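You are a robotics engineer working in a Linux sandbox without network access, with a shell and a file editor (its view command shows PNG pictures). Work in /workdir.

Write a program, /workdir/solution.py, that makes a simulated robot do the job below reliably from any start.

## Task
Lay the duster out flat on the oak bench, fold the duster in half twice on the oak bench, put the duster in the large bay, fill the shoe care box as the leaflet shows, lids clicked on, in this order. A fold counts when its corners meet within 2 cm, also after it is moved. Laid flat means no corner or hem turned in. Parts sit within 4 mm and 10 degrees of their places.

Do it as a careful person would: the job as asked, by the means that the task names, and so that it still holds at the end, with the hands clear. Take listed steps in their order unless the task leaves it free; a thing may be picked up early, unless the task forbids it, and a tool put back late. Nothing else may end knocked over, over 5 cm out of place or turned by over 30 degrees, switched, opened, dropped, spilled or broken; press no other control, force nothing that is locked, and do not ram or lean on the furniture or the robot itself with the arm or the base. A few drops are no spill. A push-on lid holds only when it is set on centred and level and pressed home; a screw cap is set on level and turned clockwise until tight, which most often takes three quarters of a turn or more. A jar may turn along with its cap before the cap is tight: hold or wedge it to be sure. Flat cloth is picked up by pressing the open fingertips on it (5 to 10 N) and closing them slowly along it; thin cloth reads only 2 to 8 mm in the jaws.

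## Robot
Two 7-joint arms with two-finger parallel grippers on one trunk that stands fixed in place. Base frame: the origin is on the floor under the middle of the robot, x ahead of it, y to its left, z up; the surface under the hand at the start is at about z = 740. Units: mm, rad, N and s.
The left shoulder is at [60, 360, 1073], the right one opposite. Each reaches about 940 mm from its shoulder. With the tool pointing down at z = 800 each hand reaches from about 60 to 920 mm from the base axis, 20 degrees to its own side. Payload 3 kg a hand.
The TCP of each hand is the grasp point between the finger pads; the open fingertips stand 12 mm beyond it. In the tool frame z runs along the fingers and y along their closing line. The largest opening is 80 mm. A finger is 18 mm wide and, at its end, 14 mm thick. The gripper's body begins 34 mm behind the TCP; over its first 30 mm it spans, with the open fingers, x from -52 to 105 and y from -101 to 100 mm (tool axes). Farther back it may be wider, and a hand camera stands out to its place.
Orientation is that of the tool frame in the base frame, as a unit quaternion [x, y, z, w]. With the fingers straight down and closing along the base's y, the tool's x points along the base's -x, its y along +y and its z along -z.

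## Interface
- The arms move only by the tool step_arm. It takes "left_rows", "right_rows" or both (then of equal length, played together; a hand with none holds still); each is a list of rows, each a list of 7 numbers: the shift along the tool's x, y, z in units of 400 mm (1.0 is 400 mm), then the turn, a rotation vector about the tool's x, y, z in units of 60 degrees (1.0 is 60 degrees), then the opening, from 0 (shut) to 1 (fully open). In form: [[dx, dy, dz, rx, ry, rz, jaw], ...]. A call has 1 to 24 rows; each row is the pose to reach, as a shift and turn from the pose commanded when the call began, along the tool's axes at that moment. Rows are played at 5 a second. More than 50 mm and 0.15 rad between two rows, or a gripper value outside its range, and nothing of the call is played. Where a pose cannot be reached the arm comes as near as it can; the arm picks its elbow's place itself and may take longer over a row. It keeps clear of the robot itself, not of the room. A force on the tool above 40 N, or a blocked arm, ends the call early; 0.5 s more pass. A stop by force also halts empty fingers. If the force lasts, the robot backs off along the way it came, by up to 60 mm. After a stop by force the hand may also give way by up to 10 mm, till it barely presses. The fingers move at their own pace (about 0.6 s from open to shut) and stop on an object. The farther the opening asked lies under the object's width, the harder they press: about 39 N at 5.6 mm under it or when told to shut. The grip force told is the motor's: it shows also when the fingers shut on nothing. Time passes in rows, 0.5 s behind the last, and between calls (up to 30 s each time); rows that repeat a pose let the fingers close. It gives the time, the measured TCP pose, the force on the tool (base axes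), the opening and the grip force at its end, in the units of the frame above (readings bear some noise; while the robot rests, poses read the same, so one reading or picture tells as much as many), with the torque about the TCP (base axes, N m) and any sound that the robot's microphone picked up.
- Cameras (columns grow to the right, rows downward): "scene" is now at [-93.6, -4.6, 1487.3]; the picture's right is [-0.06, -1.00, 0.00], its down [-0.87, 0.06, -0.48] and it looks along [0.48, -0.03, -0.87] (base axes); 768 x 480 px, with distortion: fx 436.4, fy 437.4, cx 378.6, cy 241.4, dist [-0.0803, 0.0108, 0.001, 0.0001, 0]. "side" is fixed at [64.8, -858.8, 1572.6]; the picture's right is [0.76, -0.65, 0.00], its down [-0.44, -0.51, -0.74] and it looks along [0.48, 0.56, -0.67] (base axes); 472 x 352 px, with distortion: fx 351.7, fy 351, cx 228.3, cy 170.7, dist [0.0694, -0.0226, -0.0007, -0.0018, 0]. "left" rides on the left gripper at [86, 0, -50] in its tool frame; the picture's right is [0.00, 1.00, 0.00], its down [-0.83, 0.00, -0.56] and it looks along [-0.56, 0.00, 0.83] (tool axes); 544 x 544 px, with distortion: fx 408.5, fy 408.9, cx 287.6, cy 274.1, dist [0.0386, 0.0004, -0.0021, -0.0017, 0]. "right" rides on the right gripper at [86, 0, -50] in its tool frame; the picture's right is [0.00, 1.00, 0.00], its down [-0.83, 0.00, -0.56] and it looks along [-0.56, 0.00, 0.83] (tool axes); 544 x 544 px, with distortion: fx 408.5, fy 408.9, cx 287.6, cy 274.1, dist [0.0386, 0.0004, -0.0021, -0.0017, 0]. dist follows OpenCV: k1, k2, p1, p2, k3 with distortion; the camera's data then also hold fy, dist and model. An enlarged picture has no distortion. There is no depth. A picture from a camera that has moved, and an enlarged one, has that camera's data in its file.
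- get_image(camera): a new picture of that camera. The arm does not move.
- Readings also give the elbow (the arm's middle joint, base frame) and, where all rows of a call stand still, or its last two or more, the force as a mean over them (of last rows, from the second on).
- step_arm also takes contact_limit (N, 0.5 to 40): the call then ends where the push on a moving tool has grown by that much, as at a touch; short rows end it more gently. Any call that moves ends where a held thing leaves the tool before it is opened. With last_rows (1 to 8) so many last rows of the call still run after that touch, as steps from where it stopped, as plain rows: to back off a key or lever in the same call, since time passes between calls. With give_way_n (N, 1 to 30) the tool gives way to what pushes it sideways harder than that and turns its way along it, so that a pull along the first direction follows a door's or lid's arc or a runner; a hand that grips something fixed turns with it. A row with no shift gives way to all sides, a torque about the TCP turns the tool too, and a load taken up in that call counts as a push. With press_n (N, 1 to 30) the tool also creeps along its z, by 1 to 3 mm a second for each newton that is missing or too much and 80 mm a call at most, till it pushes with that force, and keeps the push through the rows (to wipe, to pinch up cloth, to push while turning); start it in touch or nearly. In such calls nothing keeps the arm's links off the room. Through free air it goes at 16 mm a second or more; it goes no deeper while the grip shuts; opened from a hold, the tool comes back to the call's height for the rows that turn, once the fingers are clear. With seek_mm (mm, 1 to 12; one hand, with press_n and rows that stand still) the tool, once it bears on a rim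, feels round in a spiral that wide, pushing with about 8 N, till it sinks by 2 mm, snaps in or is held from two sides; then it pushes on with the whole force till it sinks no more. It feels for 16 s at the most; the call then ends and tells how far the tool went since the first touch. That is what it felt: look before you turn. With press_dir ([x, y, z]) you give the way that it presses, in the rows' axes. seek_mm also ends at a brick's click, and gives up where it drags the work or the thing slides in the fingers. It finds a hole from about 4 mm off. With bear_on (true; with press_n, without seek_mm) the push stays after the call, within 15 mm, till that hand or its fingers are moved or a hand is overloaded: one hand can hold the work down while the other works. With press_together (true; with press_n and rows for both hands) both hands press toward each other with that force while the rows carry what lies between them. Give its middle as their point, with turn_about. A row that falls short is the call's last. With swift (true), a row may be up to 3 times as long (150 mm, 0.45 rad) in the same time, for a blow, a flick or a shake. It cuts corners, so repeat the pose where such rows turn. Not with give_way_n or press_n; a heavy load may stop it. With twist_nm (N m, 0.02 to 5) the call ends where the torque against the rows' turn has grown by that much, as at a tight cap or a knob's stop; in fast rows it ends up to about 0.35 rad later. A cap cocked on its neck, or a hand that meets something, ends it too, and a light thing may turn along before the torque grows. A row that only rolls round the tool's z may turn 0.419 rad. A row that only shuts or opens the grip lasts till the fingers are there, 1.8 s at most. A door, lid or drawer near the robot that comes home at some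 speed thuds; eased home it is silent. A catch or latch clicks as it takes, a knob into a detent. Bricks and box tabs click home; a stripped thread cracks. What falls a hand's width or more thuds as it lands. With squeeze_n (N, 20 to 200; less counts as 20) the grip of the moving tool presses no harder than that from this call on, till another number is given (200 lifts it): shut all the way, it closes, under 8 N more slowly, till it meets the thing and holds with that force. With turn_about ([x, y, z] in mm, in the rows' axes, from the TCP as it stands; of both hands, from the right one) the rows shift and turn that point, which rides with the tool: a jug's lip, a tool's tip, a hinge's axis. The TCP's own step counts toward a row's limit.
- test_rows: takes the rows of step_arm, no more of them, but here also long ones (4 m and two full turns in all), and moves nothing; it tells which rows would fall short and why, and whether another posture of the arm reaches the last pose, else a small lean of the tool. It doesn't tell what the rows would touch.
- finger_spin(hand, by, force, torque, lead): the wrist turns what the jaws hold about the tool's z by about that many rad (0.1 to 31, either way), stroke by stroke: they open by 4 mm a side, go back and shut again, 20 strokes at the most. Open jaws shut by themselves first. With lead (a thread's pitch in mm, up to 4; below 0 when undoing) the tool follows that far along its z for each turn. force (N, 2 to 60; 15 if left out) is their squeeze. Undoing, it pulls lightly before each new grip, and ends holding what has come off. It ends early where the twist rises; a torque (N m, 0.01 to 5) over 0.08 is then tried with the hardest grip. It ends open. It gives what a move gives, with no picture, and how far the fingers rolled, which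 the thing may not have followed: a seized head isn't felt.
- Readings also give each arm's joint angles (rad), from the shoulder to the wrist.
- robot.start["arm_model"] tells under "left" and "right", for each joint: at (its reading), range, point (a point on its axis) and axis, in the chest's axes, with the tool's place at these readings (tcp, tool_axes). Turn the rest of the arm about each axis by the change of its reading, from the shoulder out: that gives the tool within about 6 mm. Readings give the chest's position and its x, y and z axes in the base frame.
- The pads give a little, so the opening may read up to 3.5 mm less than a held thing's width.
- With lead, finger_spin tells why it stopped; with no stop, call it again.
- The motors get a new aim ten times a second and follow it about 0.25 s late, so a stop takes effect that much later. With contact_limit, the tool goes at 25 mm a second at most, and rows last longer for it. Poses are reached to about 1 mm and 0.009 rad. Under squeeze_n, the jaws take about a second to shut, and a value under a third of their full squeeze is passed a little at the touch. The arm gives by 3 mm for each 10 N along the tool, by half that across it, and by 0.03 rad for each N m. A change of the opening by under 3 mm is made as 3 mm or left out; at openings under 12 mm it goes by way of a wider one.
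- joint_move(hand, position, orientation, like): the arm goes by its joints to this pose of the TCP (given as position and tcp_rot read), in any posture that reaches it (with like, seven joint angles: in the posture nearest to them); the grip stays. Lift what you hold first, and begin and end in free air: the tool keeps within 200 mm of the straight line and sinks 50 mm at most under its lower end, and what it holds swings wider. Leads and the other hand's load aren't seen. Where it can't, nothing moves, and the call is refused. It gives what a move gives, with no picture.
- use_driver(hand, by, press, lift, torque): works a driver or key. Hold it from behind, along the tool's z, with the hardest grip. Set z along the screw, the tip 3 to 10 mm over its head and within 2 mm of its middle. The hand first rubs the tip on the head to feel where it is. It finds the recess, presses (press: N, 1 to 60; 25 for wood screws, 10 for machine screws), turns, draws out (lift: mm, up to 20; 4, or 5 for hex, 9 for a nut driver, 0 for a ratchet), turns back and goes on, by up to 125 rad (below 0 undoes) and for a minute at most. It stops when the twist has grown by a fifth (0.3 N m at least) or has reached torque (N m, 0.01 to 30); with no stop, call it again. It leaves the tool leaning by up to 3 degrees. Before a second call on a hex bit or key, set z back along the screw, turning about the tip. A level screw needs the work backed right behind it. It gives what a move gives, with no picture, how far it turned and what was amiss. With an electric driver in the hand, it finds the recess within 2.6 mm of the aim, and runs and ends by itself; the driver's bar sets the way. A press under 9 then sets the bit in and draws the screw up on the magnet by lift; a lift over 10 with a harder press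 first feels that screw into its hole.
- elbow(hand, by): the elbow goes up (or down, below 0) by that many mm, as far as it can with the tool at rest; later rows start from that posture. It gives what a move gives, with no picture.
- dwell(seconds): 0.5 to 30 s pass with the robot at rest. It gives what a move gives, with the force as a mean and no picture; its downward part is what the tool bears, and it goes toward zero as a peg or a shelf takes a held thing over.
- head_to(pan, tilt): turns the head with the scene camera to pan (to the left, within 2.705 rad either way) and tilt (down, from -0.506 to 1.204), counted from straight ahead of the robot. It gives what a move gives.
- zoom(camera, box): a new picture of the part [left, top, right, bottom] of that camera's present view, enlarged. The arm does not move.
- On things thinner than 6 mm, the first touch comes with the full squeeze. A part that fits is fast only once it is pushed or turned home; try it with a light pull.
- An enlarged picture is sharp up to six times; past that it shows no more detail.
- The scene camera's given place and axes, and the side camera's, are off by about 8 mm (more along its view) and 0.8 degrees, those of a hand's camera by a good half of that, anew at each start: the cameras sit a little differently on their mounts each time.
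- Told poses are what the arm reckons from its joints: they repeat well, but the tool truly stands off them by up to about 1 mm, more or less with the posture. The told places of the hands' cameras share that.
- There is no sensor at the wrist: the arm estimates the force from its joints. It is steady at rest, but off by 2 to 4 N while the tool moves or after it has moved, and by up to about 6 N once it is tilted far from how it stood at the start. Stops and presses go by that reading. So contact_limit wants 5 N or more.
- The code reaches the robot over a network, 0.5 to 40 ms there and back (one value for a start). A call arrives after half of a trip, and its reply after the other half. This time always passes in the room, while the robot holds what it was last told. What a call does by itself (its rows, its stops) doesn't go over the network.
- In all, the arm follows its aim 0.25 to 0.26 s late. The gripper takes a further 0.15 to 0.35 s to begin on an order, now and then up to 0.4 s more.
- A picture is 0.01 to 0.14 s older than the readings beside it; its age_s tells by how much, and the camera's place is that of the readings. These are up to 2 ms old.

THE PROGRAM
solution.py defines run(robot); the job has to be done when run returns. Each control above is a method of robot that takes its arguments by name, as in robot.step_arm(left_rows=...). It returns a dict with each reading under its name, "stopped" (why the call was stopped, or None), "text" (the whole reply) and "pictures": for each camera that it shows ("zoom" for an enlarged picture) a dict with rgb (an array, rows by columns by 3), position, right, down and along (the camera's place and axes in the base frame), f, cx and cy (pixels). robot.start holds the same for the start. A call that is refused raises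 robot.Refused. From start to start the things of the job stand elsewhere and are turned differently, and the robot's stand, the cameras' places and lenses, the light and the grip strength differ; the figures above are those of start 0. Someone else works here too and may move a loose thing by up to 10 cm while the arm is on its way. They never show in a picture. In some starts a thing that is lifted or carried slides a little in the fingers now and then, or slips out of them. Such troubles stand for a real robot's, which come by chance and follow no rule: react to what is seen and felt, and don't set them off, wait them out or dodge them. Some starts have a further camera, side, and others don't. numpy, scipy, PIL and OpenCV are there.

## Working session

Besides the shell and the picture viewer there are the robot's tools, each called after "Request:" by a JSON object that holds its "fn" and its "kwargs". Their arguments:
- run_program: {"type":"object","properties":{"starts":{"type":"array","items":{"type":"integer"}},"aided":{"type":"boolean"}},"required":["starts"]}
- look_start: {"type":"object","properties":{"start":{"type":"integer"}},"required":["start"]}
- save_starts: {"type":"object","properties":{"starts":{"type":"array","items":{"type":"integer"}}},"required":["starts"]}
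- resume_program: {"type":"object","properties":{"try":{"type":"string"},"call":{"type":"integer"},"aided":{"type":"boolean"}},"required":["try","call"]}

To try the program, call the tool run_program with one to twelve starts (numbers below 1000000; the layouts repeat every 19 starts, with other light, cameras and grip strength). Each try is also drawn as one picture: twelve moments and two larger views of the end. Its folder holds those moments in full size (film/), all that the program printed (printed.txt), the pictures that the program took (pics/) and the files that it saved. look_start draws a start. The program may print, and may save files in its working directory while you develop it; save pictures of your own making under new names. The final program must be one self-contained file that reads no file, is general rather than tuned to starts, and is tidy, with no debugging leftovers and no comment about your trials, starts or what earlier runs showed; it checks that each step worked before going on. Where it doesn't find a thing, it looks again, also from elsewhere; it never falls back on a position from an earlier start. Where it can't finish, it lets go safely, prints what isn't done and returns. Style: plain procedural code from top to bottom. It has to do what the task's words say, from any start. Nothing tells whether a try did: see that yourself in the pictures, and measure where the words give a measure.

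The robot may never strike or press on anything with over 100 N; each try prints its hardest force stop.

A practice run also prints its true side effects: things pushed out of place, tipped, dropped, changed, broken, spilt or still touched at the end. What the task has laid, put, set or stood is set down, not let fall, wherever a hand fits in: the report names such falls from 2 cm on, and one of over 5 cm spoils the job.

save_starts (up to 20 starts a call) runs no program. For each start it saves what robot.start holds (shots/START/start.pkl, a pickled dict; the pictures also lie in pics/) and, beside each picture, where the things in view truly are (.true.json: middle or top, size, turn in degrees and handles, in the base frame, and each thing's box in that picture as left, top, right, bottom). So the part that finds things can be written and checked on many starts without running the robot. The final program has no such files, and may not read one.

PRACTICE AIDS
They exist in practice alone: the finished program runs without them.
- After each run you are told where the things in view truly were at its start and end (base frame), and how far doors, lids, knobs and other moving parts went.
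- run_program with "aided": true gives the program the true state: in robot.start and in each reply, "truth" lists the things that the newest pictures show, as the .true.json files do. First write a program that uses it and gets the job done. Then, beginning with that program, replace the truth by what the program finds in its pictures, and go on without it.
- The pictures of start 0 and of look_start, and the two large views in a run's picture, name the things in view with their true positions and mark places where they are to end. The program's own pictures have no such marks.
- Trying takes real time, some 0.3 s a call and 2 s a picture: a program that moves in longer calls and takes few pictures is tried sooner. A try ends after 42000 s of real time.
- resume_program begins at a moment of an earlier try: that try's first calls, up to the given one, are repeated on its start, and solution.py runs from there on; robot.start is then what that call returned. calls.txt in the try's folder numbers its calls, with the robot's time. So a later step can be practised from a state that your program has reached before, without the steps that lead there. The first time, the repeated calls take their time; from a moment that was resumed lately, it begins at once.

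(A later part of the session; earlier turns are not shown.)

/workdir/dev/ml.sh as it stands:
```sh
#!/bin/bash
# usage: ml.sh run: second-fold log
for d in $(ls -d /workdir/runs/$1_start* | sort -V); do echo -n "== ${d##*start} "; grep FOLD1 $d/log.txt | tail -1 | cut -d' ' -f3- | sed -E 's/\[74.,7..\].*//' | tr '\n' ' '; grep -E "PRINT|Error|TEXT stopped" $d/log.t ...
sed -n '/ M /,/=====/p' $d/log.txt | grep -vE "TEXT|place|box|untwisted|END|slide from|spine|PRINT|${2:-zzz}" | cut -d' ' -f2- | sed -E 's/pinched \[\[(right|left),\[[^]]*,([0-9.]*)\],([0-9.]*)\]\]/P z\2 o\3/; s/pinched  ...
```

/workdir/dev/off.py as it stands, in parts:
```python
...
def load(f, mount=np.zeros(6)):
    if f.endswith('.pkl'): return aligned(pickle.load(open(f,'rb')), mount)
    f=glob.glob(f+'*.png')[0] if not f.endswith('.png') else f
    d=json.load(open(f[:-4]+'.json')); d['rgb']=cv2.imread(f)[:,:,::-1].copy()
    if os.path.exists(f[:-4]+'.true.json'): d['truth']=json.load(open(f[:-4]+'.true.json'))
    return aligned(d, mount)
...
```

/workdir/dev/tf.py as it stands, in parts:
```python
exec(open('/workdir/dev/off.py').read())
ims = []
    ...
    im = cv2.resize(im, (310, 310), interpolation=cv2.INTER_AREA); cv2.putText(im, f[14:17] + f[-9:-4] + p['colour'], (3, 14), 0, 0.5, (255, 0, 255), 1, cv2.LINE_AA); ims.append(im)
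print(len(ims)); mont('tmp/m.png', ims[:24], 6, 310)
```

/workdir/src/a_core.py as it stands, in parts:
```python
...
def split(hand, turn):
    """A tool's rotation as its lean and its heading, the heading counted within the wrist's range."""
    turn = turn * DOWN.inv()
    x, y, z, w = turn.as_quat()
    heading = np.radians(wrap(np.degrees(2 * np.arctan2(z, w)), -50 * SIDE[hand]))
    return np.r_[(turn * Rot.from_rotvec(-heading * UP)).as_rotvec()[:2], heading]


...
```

Request:
{"fn": "run_program", "kwargs": {"starts": [304,305,306,307,308,309,310,311,313,315,316,319], "aided": true}}

```text
start 304: the program ran to its end; ended at 211 s after 145 calls; force stops 0; side effects: none; picture: runs/059_start304/film.png
truly, at the start (base frame, mm): duster middle [439.0, -38.0, 758.0], its own corners [[504.0, -127.0, 757.0], [449.0, -74.0, 741.0], [364.0, -21.0, 741.0], [402.0, -136.0, 746.0]], 27% lying open; oak bench top [645.0, -62.0, 740.0], turned -90.0 degrees; large bay top [488.0, -406.0, 748.0], turned -96.0 degrees; shoe care box middle [550.0, -412.0, 758.0], turned -96.0 degrees; polish tin middle [471.0, 247.0, 755.0], turned -94.0 degrees; polish tin middle [482.0, 397.0, 755.0], turned -94.0 degrees; polish tin middle [476.0, 322.0, 755.0], turned -94.0 degrees; polish dauber middle [692.0, 326.0, 790.0], turned -94.0 degrees; polish dauber middle [697.0, 386.0, 790.0], turned -94.0 degrees; shining brush middle [631.0, 270.0, 763.0], turned -94.0 degrees; polish lid middle [561.0, 316.0, 750.0], turned -94.0 degrees; polish lid middle [555.0, 241.0, 750.0], turned -94.0 degrees; polish lid middle [567.0, 390.0, 750.0], turned -94.0 degrees; polish tray middle [576.0, 315.0, 756.0], turned -94.0 degrees; shoe care leaflet middle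 [775.0, -62.0, 873.0], turned -90.0 degrees; yellow t-shirt middle [742.0, 549.0, 772.0], its own corners (two of the hem, then the upper outer ends) [[821.0, 553.0, 741.0], [749.0, 545.0, 741.0], [693.0, 648.0, 741.0], [796.0, 472.0, 741.0]], the middle of its top edge [658.0, 572.0, 745.0], 20% lying open
truly, at the end (base frame, mm): duster middle [492.0, -404.0, 752.0], its own corners [[434.0, -316.0, 749.0], [430.0, -330.0, 749.0], [439.0, -328.0, 754.0], [452.0, -317.0, 751.0]], 28% lying open; oak bench top [645.0, -62.0, 740.0], turned -90.0 degrees; large bay top [488.0, -406.0, 748.0], turned -96.0 degrees; shoe care box middle [550.0, -412.0, 758.0], turned -96.0 degrees; polish tin middle [471.0, 247.0, 755.0], turned -94.0 degrees; polish tin middle [482.0, 397.0, 755.0], turned -94.0 degrees; polish tin middle [476.0, 322.0, 755.0], turned -94.0 degrees; polish dauber middle [692.0, 326.0, 790.0], turned -94.0 degrees; polish dauber middle [697.0, 386.0, 790.0], turned -94.0 degrees; shining brush middle [631.0, 270.0, 763.0], turned -94.0 degrees; polish lid middle [561.0, 316.0, 750.0], turned -94.0 degrees; polish lid middle [555.0, 241.0, 750.0], turned -94.0 degrees; polish lid middle [567.0, 390.0, 750.0], turned -94.0 degrees; polish tray middle [576.0, 315.0, 756.0], turned -94.0 degrees; yellow t-shirt middle [742.0, 549.0, 772.0], its own corners (two of the hem, then the upper outer ends) [[821.0, 553.0, 741.0], [749.0, 545.0, 741.0], [693.0, 648.0, 741.0], [796.0, 472.0, 741.0]], the middle of its top edge [658.0, 572.0, 745.0], 20% lying open

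start 305: the program ran to its end; ended at 193 s after 125 calls; force stops 0; side effects: none; picture: runs/059_start305/film.png
truly, at the start (base frame, mm): duster middle [539.0, -138.0, 758.0], its own corners [[604.0, -227.0, 757.0], [549.0, -174.0, 741.0], [464.0, -121.0, 741.0], [502.0, -236.0, 746.0]], 27% lying open; oak bench top [745.0, -162.0, 740.0], turned -90.0 degrees; large bay top [546.0, -499.0, 748.0], turned -82.0 degrees; shoe care box middle [608.0, -490.0, 758.0], turned -82.0 degrees; polish tin middle [563.0, 116.0, 755.0], turned -91.0 degrees; polish tin middle [564.0, 266.0, 755.0], turned -91.0 degrees; polish tin middle [564.0, 191.0, 755.0], turned -91.0 degrees; polish dauber middle [779.0, 209.0, 790.0], turned -91.0 degrees; polish dauber middle [779.0, 269.0, 790.0], turned -91.0 degrees; shining brush middle [721.0, 149.0, 763.0], turned -91.0 degrees; polish lid middle [649.0, 190.0, 750.0], turned -91.0 degrees; polish lid middle [648.0, 115.0, 750.0], turned -91.0 degrees; polish lid middle [649.0, 265.0, 750.0], turned -91.0 degrees
truly, at the end (base frame, mm): duster middle [545.0, -498.0, 752.0], its own corners [[465.0, -442.0, 750.0], [466.0, -441.0, 749.0], [469.0, -438.0, 754.0], [470.0, -438.0, 752.0]], 26% lying open; oak bench top [745.0, -162.0, 740.0], turned -90.0 degrees; large bay top [546.0, -499.0, 748.0], turned -82.0 degrees; shoe care box middle [608.0, -490.0, 758.0], turned -82.0 degrees; polish tin middle [563.0, 116.0, 755.0], turned -91.0 degrees; polish tin middle [564.0, 266.0, 755.0], turned -91.0 degrees; polish tin middle [564.0, 191.0, 755.0], turned -91.0 degrees; polish dauber middle [779.0, 209.0, 790.0], turned -91.0 degrees; polish dauber middle [779.0, 269.0, 790.0], turned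 -91.0 degrees; shining brush middle [721.0, 149.0, 763.0], turned -91.0 degrees; polish lid middle [649.0, 190.0, 750.0], turned -91.0 degrees; polish lid middle [648.0, 115.0, 750.0], turned -91.0 degrees; polish lid middle [649.0, 265.0, 750.0], turned -91.0 degrees; polish tray middle [664.0, 190.0, 756.0], turned -91.0 degrees

start 306: the program ran to its end; ended at 223 s after 145 calls; force stops 0; side effects: none; picture: runs/059_start306/film.png
truly, at the start (base frame, mm): duster middle [539.0, 62.0, 758.0], its own corners [[604.0, -27.0, 757.0], [549.0, 26.0, 741.0], [464.0, 79.0, 741.0], [502.0, -36.0, 746.0]], 27% lying open; oak bench top [745.0, 38.0, 740.0], turned -90.0 degrees; large bay top [617.0, -260.0, 748.0], turned -98.0 degrees; shoe care box middle [679.0, -268.0, 758.0], turned -98.0 degrees; polish tin middle [560.0, 293.0, 755.0], turned -90.0 degrees; polish tin middle [560.0, 443.0, 755.0], turned -90.0 degrees; polish tin middle [560.0, 368.0, 755.0], turned -90.0 degrees; polish dauber middle [775.0, 388.0, 790.0], turned -90.0 degrees; polish dauber middle [775.0, 448.0, 790.0], turned -90.0 degrees; shining brush middle [718.0, 328.0, 763.0], turned -90.0 degrees; polish lid middle [645.0, 368.0, 750.0], turned -90.0 degrees; polish lid middle [645.0, 293.0, 750.0], turned -90.0 degrees; polish lid middle [645.0, 443.0, 750.0], turned -90.0 degrees; shoe care leaflet middle [875.0, 38.0, 873.0], turned -90.0 degrees
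truly, at the end (base frame, mm): duster middle [621.0, -258.0, 752.0], its own corners [[560.0, -169.0, 749.0], [557.0, -184.0, 749.0], [567.0, -183.0, 753.0], [584.0, -171.0, 750.0]], 28% lying open; oak bench top [745.0, 38.0, 740.0], turned -90.0 degrees; large bay top [617.0, -260.0, 748.0], turned -98.0 degrees; shoe care box middle [679.0, -268.0, 758.0], turned -98.0 degrees; polish tin middle [560.0, 293.0, 755.0], turned -90.0 degrees; polish tin middle [560.0, 443.0, 755.0], turned -90.0 degrees; polish tin middle [560.0, 368.0, 755.0], turned -90.0 degrees; polish dauber middle [775.0, 388.0, 790.0], turned -90.0 degrees; polish dauber middle [775.0, 448.0, 790.0], turned -90.0 degrees; shining brush middle [718.0, 328.0, 763.0], turned -90.0 degrees; polish lid middle [645.0, 368.0, 750.0], turned -90.0 degrees; polish lid middle [645.0, 293.0, 750.0], turned -90.0 degrees; polish lid middle [645.0, 443.0, 750.0], turned -90.0 degrees; polish tray middle [660.0, 368.0, 756.0], turned -90.0 degrees

start 307: the program ran to its end; ended at 194 s after 136 calls; force stops 0; side effects: none; picture: runs/059_start307/film.png
truly, at the start (base frame, mm): duster middle [539.0, -38.0, 758.0], its own corners [[604.0, -127.0, 757.0], [549.0, -74.0, 741.0], [464.0, -21.0, 741.0], [502.0, -136.0, 746.0]], 27% lying open; oak bench top [745.0, -62.0, 740.0], turned -90.0 degrees; large bay top [568.0, -354.0, 748.0], turned -105.0 degrees; shoe care box middle [629.0, -370.0, 758.0], turned -105.0 degrees; polish tin middle [574.0, 218.0, 755.0], turned -91.0 degrees; polish tin middle [576.0, 368.0, 755.0], turned -91.0 degrees; polish tin middle [575.0, 293.0, 755.0], turned -91.0 degrees; polish dauber middle [790.0, 310.0, 790.0], turned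 -91.0 degrees; polish dauber middle [791.0, 370.0, 790.0], turned -91.0 degrees; shining brush middle [733.0, 251.0, 763.0], turned -91.0 degrees; polish lid middle [660.0, 292.0, 750.0], turned -91.0 degrees; polish lid middle [659.0, 217.0, 750.0], turned -91.0 degrees; polish lid middle [661.0, 367.0, 750.0], turned -91.0 degrees; polish tray middle [675.0, 292.0, 756.0], turned -91.0 degrees; shoe care leaflet middle [875.0, -62.0, 873.0], turned -90.0 degrees
truly, at the end (base frame, mm): duster middle [624.0, -142.0, 743.0], its own corners [[576.0, -56.0, 742.0], [572.0, -61.0, 741.0], [566.0, -66.0, 745.0], [579.0, -54.0, 743.0]], 28% lying open; oak bench top [745.0, -62.0, 740.0], turned -90.0 degrees; large bay top [568.0, -354.0, 748.0], turned -105.0 degrees; shoe care box middle [629.0, -370.0, 758.0], turned -105.0 degrees; polish tin middle [574.0, 218.0, 755.0], turned -91.0 degrees; polish tin middle [576.0, 368.0, 755.0], turned -91.0 degrees; polish tin middle [575.0, 293.0, 755.0], turned -91.0 degrees; polish dauber middle [790.0, 310.0, 790.0], turned -91.0 degrees; polish dauber middle [791.0, 370.0, 790.0], turned -91.0 degrees; shining brush middle [733.0, 251.0, 763.0], turned -91.0 degrees; polish lid middle [660.0, 292.0, 750.0], turned -91.0 degrees; polish lid middle [659.0, 217.0, 750.0], turned -91.0 degrees; polish lid middle [661.0, 367.0, 750.0], turned -91.0 degrees; polish tray middle [675.0, 292.0, 756.0], turned -91.0 degrees

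start 308: the program ran to its end; ended at 207 s after 143 calls; force stops 0; side effects: none; picture: runs/059_start308/film.png
truly, at the start (base frame, mm): duster middle [489.0, 12.0, 758.0], its own corners [[554.0, -77.0, 757.0], [499.0, -24.0, 741.0], [414.0, 29.0, 741.0], [452.0, -86.0, 746.0]], 27% lying open; oak bench top [695.0, -12.0, 740.0], turned -90.0 degrees; large bay top [537.0, -342.0, 748.0], turned -97.0 degrees; shoe care box middle [599.0, -350.0, 758.0], turned -97.0 degrees; polish tin middle [510.0, 244.0, 755.0], turned -90.0 degrees; polish tin middle [510.0, 394.0, 755.0], turned -90.0 degrees; polish tin middle [510.0, 319.0, 755.0], turned -90.0 degrees; polish dauber middle [725.0, 339.0, 790.0], turned -90.0 degrees; polish dauber middle [725.0, 399.0, 790.0], turned -90.0 degrees; shining brush middle [668.0, 279.0, 763.0], turned -90.0 degrees; polish lid middle [595.0, 319.0, 750.0], turned -90.0 degrees; polish lid middle [595.0, 244.0, 750.0], turned -90.0 degrees; polish lid middle [595.0, 394.0, 750.0], turned -90.0 degrees; polish tray middle [610.0, 319.0, 756.0], turned -90.0 degrees; shoe care leaflet middle [825.0, -12.0, 873.0], turned -90.0 degrees
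truly, at the end (base frame, mm): duster middle [542.0, -338.0, 752.0], its own corners [[491.0, -251.0, 749.0], [482.0, -264.0, 749.0], [480.0, -267.0, 753.0], [498.0, -249.0, 751.0]], 28% lying open; oak bench top [695.0, -12.0, 740.0], turned -90.0 degrees; large bay top [537.0, -342.0, 748.0], turned -97.0 degrees; shoe care box middle [599.0, -350.0, 758.0], turned -97.0 degrees; polish tin middle [510.0, 244.0, 755.0], turned -90.0 degrees; polish tin middle [510.0, 394.0, 755.0], turned -90.0 degrees; polish tin middle [510.0, 319.0, 755.0], turned -90.0 degrees; polish dauber middle [725.0, 339.0, 790.0], turned -90.0 degrees; polish dauber middle [725.0, 399.0, 790.0], turned -90.0 degrees; shining brush middle [668.0, 279.0, 763.0], turned -90.0 degrees; polish lid middle [595.0, 319.0, 750.0], turned -90.0 degrees; polish lid middle [595.0, 244.0, 750.0], turned -90.0 degrees; polish lid middle [595.0, 394.0, 750.0], turned -90.0 degrees; polish tray middle [610.0, 319.0, 756.0], turned -90.0 degrees

start 309: the program ran to its end; ended at 214 s after 147 calls; force stops 1, the hardest at 40 N; side effects: none; picture: runs/059_start309/film.png
truly, at the start (base frame, mm): duster middle [489.0, 62.0, 758.0], its own corners [[554.0, -27.0, 757.0], [499.0, 26.0, 741.0], [414.0, 79.0, 741.0], [452.0, -36.0, 746.0]], 27% lying open; oak bench top [695.0, 38.0, 740.0], turned -90.0 degrees; large bay top [540.0, -303.0, 748.0], turned -97.0 degrees; shoe care box middle [602.0, -311.0, 758.0], turned -97.0 degrees; polish tin middle [507.0, 316.0, 755.0], turned -95.0 degrees; polish tin middle [520.0, 466.0, 755.0], turned -95.0 degrees; polish tin middle [513.0, 391.0, 755.0], turned -95.0 degrees; polish dauber middle [729.0, 392.0,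 790.0], turned -95.0 degrees; polish dauber middle [734.0, 452.0, 790.0], turned -95.0 degrees; shining brush middle [667.0, 338.0, 763.0], turned -95.0 degrees; polish lid middle [598.0, 384.0, 750.0], turned -95.0 degrees; polish lid middle [591.0, 309.0, 750.0], turned -95.0 degrees; polish lid middle [605.0, 458.0, 750.0], turned -95.0 degrees; polish tray middle [613.0, 382.0, 756.0], turned -95.0 degrees; shoe care leaflet middle [825.0, 38.0, 873.0], turned -90.0 degrees
truly, at the end (base frame, mm): duster middle [543.0, -301.0, 752.0], its own corners [[493.0, -214.0, 749.0], [484.0, -227.0, 749.0], [476.0, -228.0, 751.0], [500.0, -212.0, 751.0]], 28% lying open; oak bench top [695.0, 38.0, 740.0], turned -90.0 degrees; large bay top [540.0, -303.0, 748.0], turned -97.0 degrees; shoe care box middle [602.0, -311.0, 758.0], turned -97.0 degrees; polish tin middle [507.0, 316.0, 755.0], turned -95.0 degrees; polish tin middle [520.0, 466.0, 755.0], turned -95.0 degrees; polish tin middle [513.0, 391.0, 755.0], turned -95.0 degrees; polish dauber middle [729.0, 392.0, 790.0], turned -95.0 degrees; polish dauber middle [734.0, 452.0, 790.0], turned -95.0 degrees; shining brush middle [667.0, 338.0, 763.0], turned -95.0 degrees; polish lid middle [598.0, 384.0, 750.0], turned -95.0 degrees; polish lid middle [591.0, 309.0, 750.0], turned -95.0 degrees; polish lid middle [605.0, 458.0, 750.0], turned -95.0 degrees; polish tray middle [613.0, 382.0, 756.0], turned -95.0 degrees

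start 310: the program ran to its end; ended at 224 s after 146 calls; force stops 0; side effects: none; picture: runs/059_start310/film.png
truly, at the start (base frame, mm): duster middle [439.0, 12.0, 758.0], its own corners [[504.0, -77.0, 757.0], [449.0, -24.0, 741.0], [364.0, 29.0, 741.0], [402.0, -86.0, 746.0]], 27% lying open; oak bench top [645.0, -12.0, 740.0], turned -90.0 degrees; large bay top [481.0, -314.0, 748.0], turned -121.0 degrees; shoe care box middle [535.0, -346.0, 758.0], turned -121.0 degrees; polish tin middle [474.0, 269.0, 755.0], turned -90.0 degrees; polish tin middle [473.0, 419.0, 755.0], turned -90.0 degrees; polish tin middle [473.0, 344.0, 755.0], turned -90.0 degrees; polish dauber middle [688.0, 366.0, 790.0], turned -90.0 degrees; polish dauber middle [688.0, 426.0, 790.0], turned -90.0 degrees; shining brush middle [632.0, 305.0, 763.0], turned -90.0 degrees; polish lid middle [558.0, 344.0, 750.0], turned -90.0 degrees; polish lid middle [559.0, 269.0, 750.0], turned -90.0 degrees; polish lid middle [558.0, 419.0, 750.0], turned -90.0 degrees; polish tray middle [573.0, 345.0, 756.0], turned -90.0 degrees; shoe care leaflet middle [775.0, -12.0, 873.0], turned -90.0 degrees
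truly, at the end (base frame, mm): duster middle [484.0, -310.0, 752.0], its own corners [[472.0, -211.0, 749.0], [455.0, -219.0, 749.0], [447.0, -220.0, 749.0], [478.0, -215.0, 752.0]], 28% lying open; oak bench top [645.0, -12.0, 740.0], turned -90.0 degrees; large bay top [481.0, -314.0, 748.0], turned -121.0 degrees; shoe care box middle [535.0, -346.0, 758.0], turned -121.0 degrees; polish tin middle [474.0, 269.0, 755.0], turned -90.0 degrees; polish tin middle [473.0, 419.0, 755.0], turned -90.0 degrees; polish tin middle [473.0, 344.0, 755.0], turned -90.0 degrees; polish dauber middle [688.0, 366.0, 790.0], turned -90.0 degrees; polish dauber middle [688.0, 426.0, 790.0], turned -90.0 degrees; shining brush middle [632.0, 305.0, 763.0], turned -90.0 degrees; polish lid middle [558.0, 344.0, 750.0], turned -90.0 degrees; polish lid middle [559.0, 269.0, 750.0], turned -90.0 degrees; polish lid middle [558.0, 419.0, 750.0], turned -90.0 degrees; polish tray middle [573.0, 345.0, 756.0], turned -90.0 degrees; yellow t-shirt middle [742.0, 599.0, 772.0], its own corners (two of the hem, then the upper outer ends) [[821.0, 603.0, 741.0], [749.0, 595.0, 741.0], [693.0, 698.0, 741.0], [796.0, 522.0, 741.0]], the middle of its top edge [658.0, 622.0, 745.0], 20% lying open

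start 311: the program ran to its end; ended at 138 s after 95 calls; force stops 1, the hardest at 40 N; side effects: sc cloth is still touched; picture: runs/059_start311/film.png
truly, at the start (base frame, mm): duster middle [439.0, -38.0, 758.0], its own corners [[504.0, -127.0, 757.0], [449.0, -74.0, 741.0], [364.0, -21.0, 741.0], [402.0, -136.0, 746.0]], 27% lying open; oak bench top [645.0, -62.0, 740.0], turned -90.0 degrees; large bay top [466.0, -317.0, 748.0], turned -117.0 degrees; shoe care box middle [522.0, -345.0, 758.0], turned -117.0 degrees; polish tin middle [493.0, 231.0, 755.0], turned -91.0 degrees; polish tin middle [494.0, 381.0, 755.0], turned -91.0 degrees; polish tin middle [493.0, 306.0, 755.0], turned -91.0 degrees; polish dauber middle [709.0, 324.0, 790.0], turned -91.0 degrees; polish dauber middle [709.0, 384.0, 790.0], turned -91.0 degrees; shining brush middle [651.0, 264.0, 763.0], turned -91.0 degrees; polish lid middle [578.0, 305.0, 750.0], turned -91.0 degrees; polish lid middle [578.0, 230.0, 750.0], turned -91.0 degrees; polish lid middle [579.0, 380.0, 750.0], turned -91.0 degrees; shoe care leaflet middle [781.0, -58.0, 873.0], turned -90.0 degrees; polish tray middle [593.0, 305.0, 756.0], turned -91.0 degrees
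truly, at the end (base frame, mm): duster middle [432.0, 3.0, 825.0], its own corners [[443.0, -64.0, 754.0], [458.0, -52.0, 760.0], [429.0, -75.0, 766.0], [440.0, -58.0, 752.0]], 7% lying open; oak bench top [645.0, -62.0, 740.0], turned -90.0 degrees; large bay top [466.0, -317.0, 748.0], turned -117.0 degrees; shoe care box middle [522.0, -345.0, 758.0], turned -117.0 degrees; polish tin middle [493.0, 231.0, 755.0], turned -91.0 degrees; polish tin middle [494.0, 381.0, 755.0], turned -91.0 degrees; polish tin middle [493.0, 306.0, 755.0], turned -91.0 degrees; polish dauber middle [709.0, 324.0, 790.0], turned -91.0 degrees; polish dauber middle [709.0, 384.0, 790.0], turned -91.0 degrees; shining brush middle [651.0, 264.0, 763.0], turned -91.0 degrees; polish lid middle [578.0, 305.0, 750.0], turned -91.0 degrees; polish lid middle [578.0, 230.0, 750.0], turned -91.0 degrees; polish lid middle [579.0, 380.0, 750.0], turned -91.0 degrees; polish tray middle [593.0, 305.0, 756.0], turned -91.0 degrees; shoe care leaflet middle [781.0, -58.0, 873.0], turned -90.0 degrees

start 313: the program ran to its end; ended at 190 s after 131 calls; force stops 0; side effects: none; picture: runs/059_start313/film.png
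truly, at the start (base frame, mm): duster middle [489.0, 62.0, 758.0], its own corners [[554.0, -27.0, 757.0], [499.0, 26.0, 741.0], [414.0, 79.0, 741.0], [452.0, -36.0, 746.0]], 27% lying open; oak bench top [695.0, 38.0, 740.0], turned -90.0 degrees; large bay top [555.0, -264.0, 748.0], turned -121.0 degrees; shoe care box middle [609.0, -296.0, 758.0], turned -121.0 degrees; polish tin middle [538.0, 334.0, 755.0], turned -93.0 degrees; polish tin middle [546.0, 484.0, 755.0], turned -93.0 degrees; polish tin middle [542.0, 409.0, 755.0], turned -93.0 degrees; polish dauber middle [758.0, 418.0, 790.0], turned -93.0 degrees; polish dauber middle [761.0, 478.0, 790.0], turned -93.0 degrees; shining brush middle [698.0, 361.0, 763.0], turned -93.0 degrees; polish lid middle [627.0, 405.0, 750.0], turned -93.0 degrees; polish lid middle [623.0, 330.0, 750.0], turned -93.0 degrees; polish lid middle [631.0, 480.0, 750.0], turned -93.0 degrees; polish tray middle [642.0, 404.0, 756.0], turned -93.0 degrees; shoe care leaflet middle [835.0, 43.0, 873.0], turned -90.0 degrees
truly, at the end (base frame, mm): duster middle [554.0, -267.0, 752.0], its own corners [[527.0, -173.0, 750.0], [523.0, -175.0, 749.0], [524.0, -173.0, 751.0], [531.0, -174.0, 752.0]], 27% lying open; oak bench top [695.0, 38.0, 740.0], turned -90.0 degrees; large bay top [555.0, -264.0, 748.0], turned -121.0 degrees; shoe care box middle [609.0, -296.0, 758.0], turned -121.0 degrees; polish tin middle [538.0, 334.0, 755.0], turned -93.0 degrees; polish tin middle [546.0, 484.0, 755.0], turned -93.0 degrees; polish tin middle [542.0, 409.0, 755.0], turned -93.0 degrees; polish dauber middle [758.0, 418.0, 790.0], turned -93.0 degrees; polish dauber middle [761.0, 478.0, 790.0], turned -93.0 degrees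; shining brush middle [698.0, 361.0, 763.0], turned -93.0 degrees; polish lid middle [627.0, 405.0, 750.0], turned -93.0 degrees; polish lid middle [623.0, 330.0, 750.0], turned -93.0 degrees; polish lid middle [631.0, 480.0, 750.0], turned -93.0 degrees; polish tray middle [642.0, 404.0, 756.0], turned -93.0 degrees

start 315: the program ran to its end; ended at 197 s after 129 calls; force stops 0; side effects: none; picture: runs/059_start315/film.png
truly, at the start (base frame, mm): duster middle [439.0, -88.0, 758.0], its own corners [[504.0, -177.0, 757.0], [449.0, -124.0, 741.0], [364.0, -71.0, 741.0], [402.0, -186.0, 746.0]], 27% lying open; oak bench top [645.0, -112.0, 740.0], turned -90.0 degrees; large bay top [478.0, -354.0, 748.0], turned -117.0 degrees; shoe care box middle [534.0, -382.0, 758.0], turned -117.0 degrees; polish tin middle [478.0, 170.0, 755.0], turned -87.0 degrees; polish tin middle [470.0, 319.0, 755.0], turned -87.0 degrees; polish tin middle [474.0, 245.0, 755.0], turned -87.0 degrees; polish dauber middle [688.0, 276.0, 790.0], turned -87.0 degrees; polish dauber middle [685.0, 336.0, 790.0], turned -87.0 degrees; shining brush middle [634.0, 213.0, 763.0], turned -87.0 degrees; polish lid middle [559.0, 249.0, 750.0], turned -87.0 degrees; polish lid middle [563.0, 174.0, 750.0], turned -87.0 degrees; polish lid middle [555.0, 324.0, 750.0], turned -87.0 degrees; polish tray middle [574.0, 250.0, 756.0], turned -87.0 degrees; shoe care leaflet middle [775.0, -112.0, 873.0], turned -90.0 degrees
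truly, at the end (base frame, mm): duster middle [479.0, -355.0, 752.0], its own corners [[442.0, -262.0, 750.0], [444.0, -265.0, 749.0], [445.0, -263.0, 754.0], [448.0, -262.0, 752.0]], 26% lying open; oak bench top [645.0, -112.0, 740.0], turned -90.0 degrees; large bay top [478.0, -354.0, 748.0], turned -117.0 degrees; shoe care box middle [534.0, -382.0, 758.0], turned -117.0 degrees; polish tin middle [478.0, 170.0, 755.0], turned -87.0 degrees; polish tin middle [470.0, 319.0, 755.0], turned -87.0 degrees; polish tin middle [474.0, 245.0, 755.0], turned -87.0 degrees; polish dauber middle [688.0, 276.0, 790.0], turned -87.0 degrees; polish dauber middle [685.0, 336.0, 790.0], turned -87.0 degrees; shining brush middle [634.0, 213.0, 763.0], turned -87.0 degrees; polish lid middle [559.0, 249.0, 750.0], turned -87.0 degrees; polish lid middle [563.0, 174.0, 750.0], turned -87.0 degrees; polish lid middle [555.0, 324.0, 750.0], turned -87.0 degrees; polish tray middle [574.0, 250.0, 756.0], turned -87.0 degrees; yellow t-shirt middle [742.0, 499.0, 772.0], its own corners (two of the hem, then the upper outer ends) [[821.0, 503.0, 741.0], [749.0, 495.0, 741.0], [693.0, 598.0, 741.0], [797.0, 422.0, 741.0]], the middle of its top edge [658.0, 522.0, 745.0], 20% lying open; shoe care leaflet middle [775.0, -112.0, 873.0], turned -90.0 degrees

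start 316: the program ran to its end; ended at 197 s after 130 calls; force stops 0; side effects: none; picture: runs/059_start316/film.png
truly, at the start (base frame, mm): duster middle [439.0, -138.0, 758.0], its own corners [[504.0, -227.0, 757.0], [449.0, -174.0, 741.0], [364.0, -121.0, 741.0], [402.0, -236.0, 746.0]], 27% lying open; oak bench top [645.0, -162.0, 740.0], turned -90.0 degrees; large bay top [458.0, -450.0, 748.0], turned -115.0 degrees; shoe care box middle [515.0, -475.0, 758.0], turned -115.0 degrees; polish tin middle [458.0, 122.0, 755.0], turned -94.0 degrees; polish tin middle [469.0, 272.0, 755.0], turned -94.0 degrees; polish tin middle [464.0, 197.0, 755.0], turned -94.0 degrees; polish dauber middle [680.0, 201.0, 790.0], turned -94.0 degrees; polish dauber middle [684.0, 261.0, 790.0], turned -94.0 degrees; shining brush middle [618.0, 145.0, 763.0], turned -94.0 degrees; polish lid middle [549.0, 190.0, 750.0], turned -94.0 degrees; polish lid middle [543.0, 116.0, 750.0], turned -94.0 degrees; polish lid middle [554.0, 265.0, 750.0], turned -94.0 degrees; polish tray middle [563.0, 189.0, 756.0], turned -94.0 degrees; shoe care leaflet middle [788.0, -174.0, 873.0], turned -92.0 degrees
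truly, at the end (base frame, mm): duster middle [456.0, -459.0, 752.0], its own corners [[422.0, -355.0, 752.0], [420.0, -359.0, 749.0], [421.0, -380.0, 753.0], [441.0, -378.0, 753.0]], 28% lying open; oak bench top [645.0, -162.0, 740.0], turned -90.0 degrees; large bay top [458.0, -450.0, 748.0], turned -115.0 degrees; shoe care box middle [515.0, -475.0, 758.0], turned -115.0 degrees; polish tin middle [458.0, 122.0, 755.0], turned -94.0 degrees; polish tin middle [469.0, 272.0, 755.0], turned -94.0 degrees; polish tin middle [464.0, 197.0, 755.0], turned -94.0 degrees; polish dauber middle [680.0, 201.0, 790.0], turned -94.0 degrees; polish dauber middle [684.0, 261.0, 790.0], turned -94.0 degrees; shining brush middle [618.0, 145.0, 763.0], turned -94.0 degrees; polish lid middle [549.0, 190.0, 750.0], turned -94.0 degrees; polish lid middle [543.0, 116.0, 750.0], turned -94.0 degrees; polish lid middle [554.0, 265.0, 750.0], turned -94.0 degrees; yellow t-shirt middle [742.0, 449.0, 772.0], its own corners (two of the hem, then the upper outer ends) [[821.0, 453.0, 741.0], [749.0, 445.0, 741.0], [693.0, 548.0, 741.0], [797.0, 372.0, 741.0]], the middle of its top edge [658.0, 472.0, 745.0], 20% lying open; polish tray middle [563.0, 189.0, 756.0], turned -94.0 degrees

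start 319: the program ran to its end; ended at 201 s after 132 calls; force stops 0; side effects: none; picture: runs/059_start319/film.png
truly, at the start (base frame, mm): duster middle [589.0, 12.0, 758.0], its own corners [[654.0, -77.0, 757.0], [599.0, -23.0, 741.0], [514.0, 29.0, 741.0], [552.0, -86.0, 746.0]], 27% lying open; oak bench top [795.0, -12.0, 740.0], turned -90.0 degrees; large bay top [605.0, -251.0, 748.0], turned -112.0 degrees; shoe care box middle [664.0, -274.0, 758.0], turned -112.0 degrees; polish tin middle [608.0, 295.0, 755.0], turned -98.0 degrees; polish tin middle [629.0, 443.0, 755.0], turned -98.0 degrees; polish tin middle [619.0, 369.0, 755.0], turned -98.0 degrees; polish dauber middle [835.0, 359.0, 790.0], turned -98.0 degrees; polish dauber middle [843.0, 418.0, 790.0], turned -98.0 degrees; shining brush middle [770.0, 307.0, 763.0], turned -98.0 degrees; polish lid middle [703.0, 357.0, 750.0], turned -98.0 degrees; polish lid middle [692.0, 283.0, 750.0], turned -98.0 degrees; polish lid middle [713.0, 431.0, 750.0], turned -98.0 degrees
truly, at the end (base frame, mm): duster middle [607.0, -253.0, 752.0], its own corners [[565.0, -165.0, 750.0], [563.0, -168.0, 749.0], [562.0, -165.0, 753.0], [566.0, -165.0, 752.0]], 27% lying open; oak bench top [795.0, -12.0, 740.0], turned -90.0 degrees; large bay top [605.0, -251.0, 748.0], turned -112.0 degrees; shoe care box middle [664.0, -274.0, 758.0], turned -112.0 degrees; polish tin middle [608.0, 295.0, 755.0], turned -98.0 degrees; polish tin middle [629.0, 443.0, 755.0], turned -98.0 degrees; polish tin middle [619.0, 369.0, 755.0], turned -98.0 degrees; polish dauber middle [835.0, 359.0, 790.0], turned -98.0 degrees; polish dauber middle [843.0, 418.0, 790.0], turned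 -98.0 degrees; shining brush middle [770.0, 307.0, 763.0], turned -98.0 degrees; polish lid middle [703.0, 357.0, 750.0], turned -98.0 degrees; polish lid middle [692.0, 283.0, 750.0], turned -98.0 degrees; polish lid middle [713.0, 431.0, 750.0], turned -98.0 degrees; polish tray middle [718.0, 355.0, 756.0], turned -98.0 degrees
```

```bash
cd /workdir; dev/ml.sh 059 "closed0" | cut -c1-230 | grep -vE "^\s+S[0-9]+/[0-9]+.*,(6|7|8|9|10)[0-9]\]$"; cat > tmp/z.py <<'E'
exec(open('/workdir/dev/off.py').read())
import re
run = sys.argv[1]; ims = []
for k in sys.argv[3:]:
    log = open(f'runs/{run}_start{k}/log.txt').read()
    for tag in sys.argv[2].split(','):
        m = re.search(r'^(\d+)\|\d+ ' + tag, log, re.M)
        fs = glob.glob(f'runs/{run}_start{k}/my_{int(m.group(1)):03d}[rl].pkl') if m else []
        im = load(fs[0])['rgb'][335:544, 190:386, ::-1].copy() if fs else np.zeros((209, 196, 3), np.uint8)
        im = cv2.resize(im, None, fx=1.3, fy=1.3, interpolation=cv2.INTER_CUBIC)
        im = (255 * (im / 255.0) ** 0.6).astype(np.uint8)
        cv2.putText(im, k + tag[-1], (3, 14), 0, 0.5, (255, 255, 0), 1, cv2.LINE_AA); ims.append(im)
cv2.imwrite('tmp/m.png', np.vstack([np.hstack(ims[i:i + 6]) for i in range(0, len(ims), 6)]))
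E
python3 tmp/z.py 059 closed1,closed2 304 305 306 307 308 309 310 311 313 315 316 319
```

```text
== 304 L[-11,14,18] R[-12,3,0] M 0 true-est 4.5; closed1 [T[136,-28,1],3[124,-30,1],2[-136,-8,2],B[-123,1,20]]
  closed2 [T[119,-23,1],3[109,-25,1],2[-117,-17,2],B[-103,-6,19]]
  P 3.6 5.9; hang [T[39,-16,56],3[26,-8,51],2[10,-27,46],B[-2,-10,60]]
  [3.5,5.2]; landed2 [T[116,-12,3],3[116,-6,3],2[114,-24,1],B[95,-27,1]]
  S30/30[[-1,-5,1],[-21,-21,-2],[-2,-18,-2]] (148,163,159,145],6,179]
  P z759.7 o2.0; P z758.1 o2.0; P z756.2 o2.1; bay S26/26[[-12,-12,3],[-15,-21,-2],[-1,-18,-2]]
  
== 305 L[3,6,12] R[-2,-2,1] M 1 true-est 0.59; closed1 [T[132,-23,2],3[130,-21,1],2[-129,-22,1],B[-131,-16,13]]
  closed2 [T[116,-29,2],3[114,-27,1],2[-108,-35,2],B[-111,-29,13]]
  P 7.6 4.8; hang [T[23,-27,45],3[12,-23,43],2[5,-33,44],B[-8,-22,42]]
  [3.9,4.8]; landed2 [T[119,-19,6],3[118,-17,4],2[113,-26,3],B[112,-26,1]]
  S12/11[[0,-2,1],[-6,-9,-4],[-5,-9,-2]] (151,155,159,148],5,181]
  P z763.6 o2.8; bay S7/6[[0,-1,2],[-2,-4,-3],[-3,-6,-2]]; 
== 306 L[-6,2,11] R[-9,2,0] M 2 true-est 1.7; closed1 [T[137,-21,1],3[128,-24,1],2[-140,-21,3],B[-133,-19,14]]
  closed2 [T[120,-21,1],3[124,-15,1],2[-127,-29,2],B[-113,-27,15]]
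  P 10.4 4.2; hang [T[21,-12,39],3[16,5,27],2[9,-24,23],B[-4,-17,38]]
  [3.4,3.4]; landed2 [T[122,-15,5],3[128,-5,2],2[125,-29,1],B[107,-31,1]]
  S34/34[[-6,-10,4],[-21,-27,-1],[-4,-25,-1]] (150,168,167,147],6,180]
  P z760.3 o2.0; P z757.9 o2.0; P z755.7 o2.0; bay S30/30[[-14,-15,3],[-17,-25,-1],[-1,-24,-1]]
  
== 307 L[8,10,11] R[2,-2,0] PRINT Stopped the folded duster could not be picked up;M 0 true-est 0.25; closed1 [T[131,-21,1],3[132,-18,1],2[-127,-22,2],B[-134,-12,13]]
  closed2 [T[101,-28,3],3[111,-21,1],2[-115,-22,2],B[-118,-15,14]]
  P 3.8 3.8; hang [T[34,-29,60],3[14,-15,40],2[6,-20,40],B[-12,-12,44]]
  [3.5,3.8]; landed2 [T[104,-26,7],3[114,-17,3],2[112,-19,1],B[105,-21,1]]
  S15/15[[-11,-10,4],[-9,-5,-2],[-3,-3,-1]] (155,154,157,148],8,180]
  P z760.2 o0.00; P z758.4 o0.00; P z756.4 o0.00; S18/18[[-15,-9,2],[-9,-5,-2],[-3,-2,-1]] (148,160,162,145],6,75]
  
== 308 L[-5,3,12] R[-2,-1,1] M 1 true-est -1.2; closed1 [T[131,-21,2],3[129,-20,1],2[-131,-23,1],B[-126,-21,12]]
  closed2 [T[114,-29,1],3[128,-19,1],2[-124,-28,1],B[-110,-28,14]]
  P 3.5 3.6; hang [T[28,-32,54],3[19,-16,31],2[7,-20,30],B[-10,-16,47]]
  [3.4,3.6]; landed2 [T[112,-32,2],3[127,-20,2],2[121,-28,1],B[103,-34,1]]
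  S28/28[[-14,-13,0],[-23,-17,-1],[-5,-8,-1]] (152,148,174,150],9,185]
  P z759.8 o2.1; P z757.6 o2.0; P z756.1 o2.0; bay S26/25[[-20,-16,2],[-17,-14,-2],[-3,-7,-2]]
  
== 309 L[2,5,12] R[0,-3,0]   TEXT stopped in row 4 (left hand): the force on the tool p;M 2 true-est -0.98; closed1 [T[134,-19,2],3[132,-16,1],2[-134,-19,1],B[-133,-15,13]]
  closed2 [T[119,-30,3],3[125,-20,1],2[-122,-28,1],B[-114,-28,13]]
  P 3.4 3.9; hang [T[30,-32,50],3[20,-14,32],2[10,-18,30],B[-10,-14,46]]
  [3.3,3.8]; landed2 [T[119,-27,3],3[131,-10,2],2[126,-17,1],B[112,-25,1]]
  S24/24[[-12,-17,1],[-19,-15,-1],[-5,-7,-1]] (154,150,171,148],12,181]
  P z759.7 o1.9; P z758.8 o1.9; P z756.2 o2.1; bay S29/29[[-19,-22,0],[-17,-14,-2],[-3,-7,-2]]
  
== 310 L[-4,0,12] R[6,-21,0] M 0 true-est -0.53; closed1 [T[126,-26,1],3[131,-6,1],2[-129,-15,2],B[-125,-16,14]]
  closed2 [T[110,-25,1],3[114,-6,1],2[-114,-19,2],B[-96,-26,14]]
  P 3.4 4.4; hang [T[41,-28,66],3[30,-8,54],2[6,-18,50],B[-4,-20,66]]
  [3.2,4.2]; landed2 [T[107,-26,1],3[113,-8,3],2[112,-15,1],B[93,-27,1]]
  S28/28[[-6,-18,-2],[-20,-20,-2],[-1,-7,-2]] (157,147,155,144],7,183]
  P z759.4 o2.0; P z757.5 o2.0; P z756.2 o2.0; bay S32/31[[-20,-24,-3],[-15,-18,-3],[0,-7,-3]]
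  
== 311 L[4,9,12] R[0,0,2]   TEXT stopped in row 1 (left hand): the force on the tool p;  TEXT stopped in row 2 (left hand): the arm was blocked (ar;PRINT Stopped the duster slipped or caught;M 1 true-est -0.42;   miss left [0.28,1
  closed2 [T[118,-31,1],3[126,-25,1],2[-127,-21,1],B[-131,-12,13]]
  P 3.4 4.2;   miss left [217.9,-1.9,-9.7] 0.71;   miss right [215.2,2.2,-12.1] 0.71; 
== 313 L[-1,4,11] R[-3,-3,1] M 2 true-est 0.61; closed1 [T[134,-26,2],3[131,-22,1],2[-133,-20,1],B[-131,-16,12]]
  closed2 [T[127,-28,1],3[127,-22,1],2[-125,-24,1],B[-114,-24,14]]
  P 3.2 3.8; hang [T[38,-23,40],3[28,-13,29],2[21,-19,27],B[3,-17,39]]
  [3.2,3.8]; landed2 [T[129,-20,5],3[134,-10,2],2[132,-14,1],B[118,-22,1]]
  S20/20[[-5,-9,3],[-16,-12,-1],[-2,-4,-1]] (155,152,162,149],8,180]
  P z761.7 o2.9; bay S9/8[[-3,-7,-1],[-5,-6,-3],[-1,-4,-2]]
  
== 315 L[0,7,1] R[1,-1,2] M 0 true-est -0.28; closed1 [T[130,-24,3],3[131,-24,1],2[-131,-24,3],B[-131,-18,4]]
  closed2 [T[115,-20,3],3[116,-19,1],2[-116,-26,2],B[-116,-19,3]]
  P 3.9 5.1; hang [T[20,-23,54],3[4,-13,45],2[-4,-21,45],B[-6,-17,48]]
  [3.9,4.7]; landed2 [T[111,-25,7],3[114,-21,3],2[109,-28,2],B[106,-25,1]]
  S9/9[[-3,-3,4],[-8,-4,-2],[-4,-7,-1]] (153,148,158,151],4,182]
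  P z762.8 o3.1; bay S6/6[[-2,-2,2],[-5,-2,-3],[-3,-5,-2]]
  
== 316 L[6,7,12] R[1,-2,0] M 1 true-est -0.37; closed1 [T[131,-19,1],3[132,-16,1],2[-129,-20,1],B[-134,-13,13]]
  closed2 [T[115,-18,1],3[126,-6,1],2[-127,-26,1],B[-130,-20,14]]
  P 7.0 3.8; hang [T[39,1,49],3[24,19,32],2[8,-19,29],B[-4,-6,31]]
  [3.5,3.8]; landed2 [T[118,-8,5],3[130,9,5],2[128,-23,3],B[120,-24,1]]
  S36/35[[-12,-17,0],[-11,-34,-4],[-3,-32,-2]] (156,166,158,138],14,178]
  P z764.7 o2.9; bay S30/30[[-10,-18,0],[9,-27,-4],[13,-27,-1]]
  
== 319 L[6,12,13] R[1,0,2] M 2 true-est 1.4; closed1 [T[130,-21,3],3[131,-21,1],2[-131,-21,1],B[-136,-10,14]]
  closed2 [T[117,-30,4],3[127,-21,1],2[-126,-24,1],B[-129,-14,15]]
  P 3.2 4.0; hang [T[23,-26,41],3[16,-10,25],2[9,-15,24],B[-7,-8,29]]
  [3.2,3.6]; landed2 [T[123,-24,8],3[130,-14,3],2[129,-15,2],B[121,-19,1]]
  S12/11[[-7,-9,5],[-9,-5,-2],[-1,-1,-1]] (156,155,163,148],8,181]
  P z764.1 o2.8; bay S5/4[[-1,-4,1],[-4,-2,-3],[0,-1,-2]]; 
```

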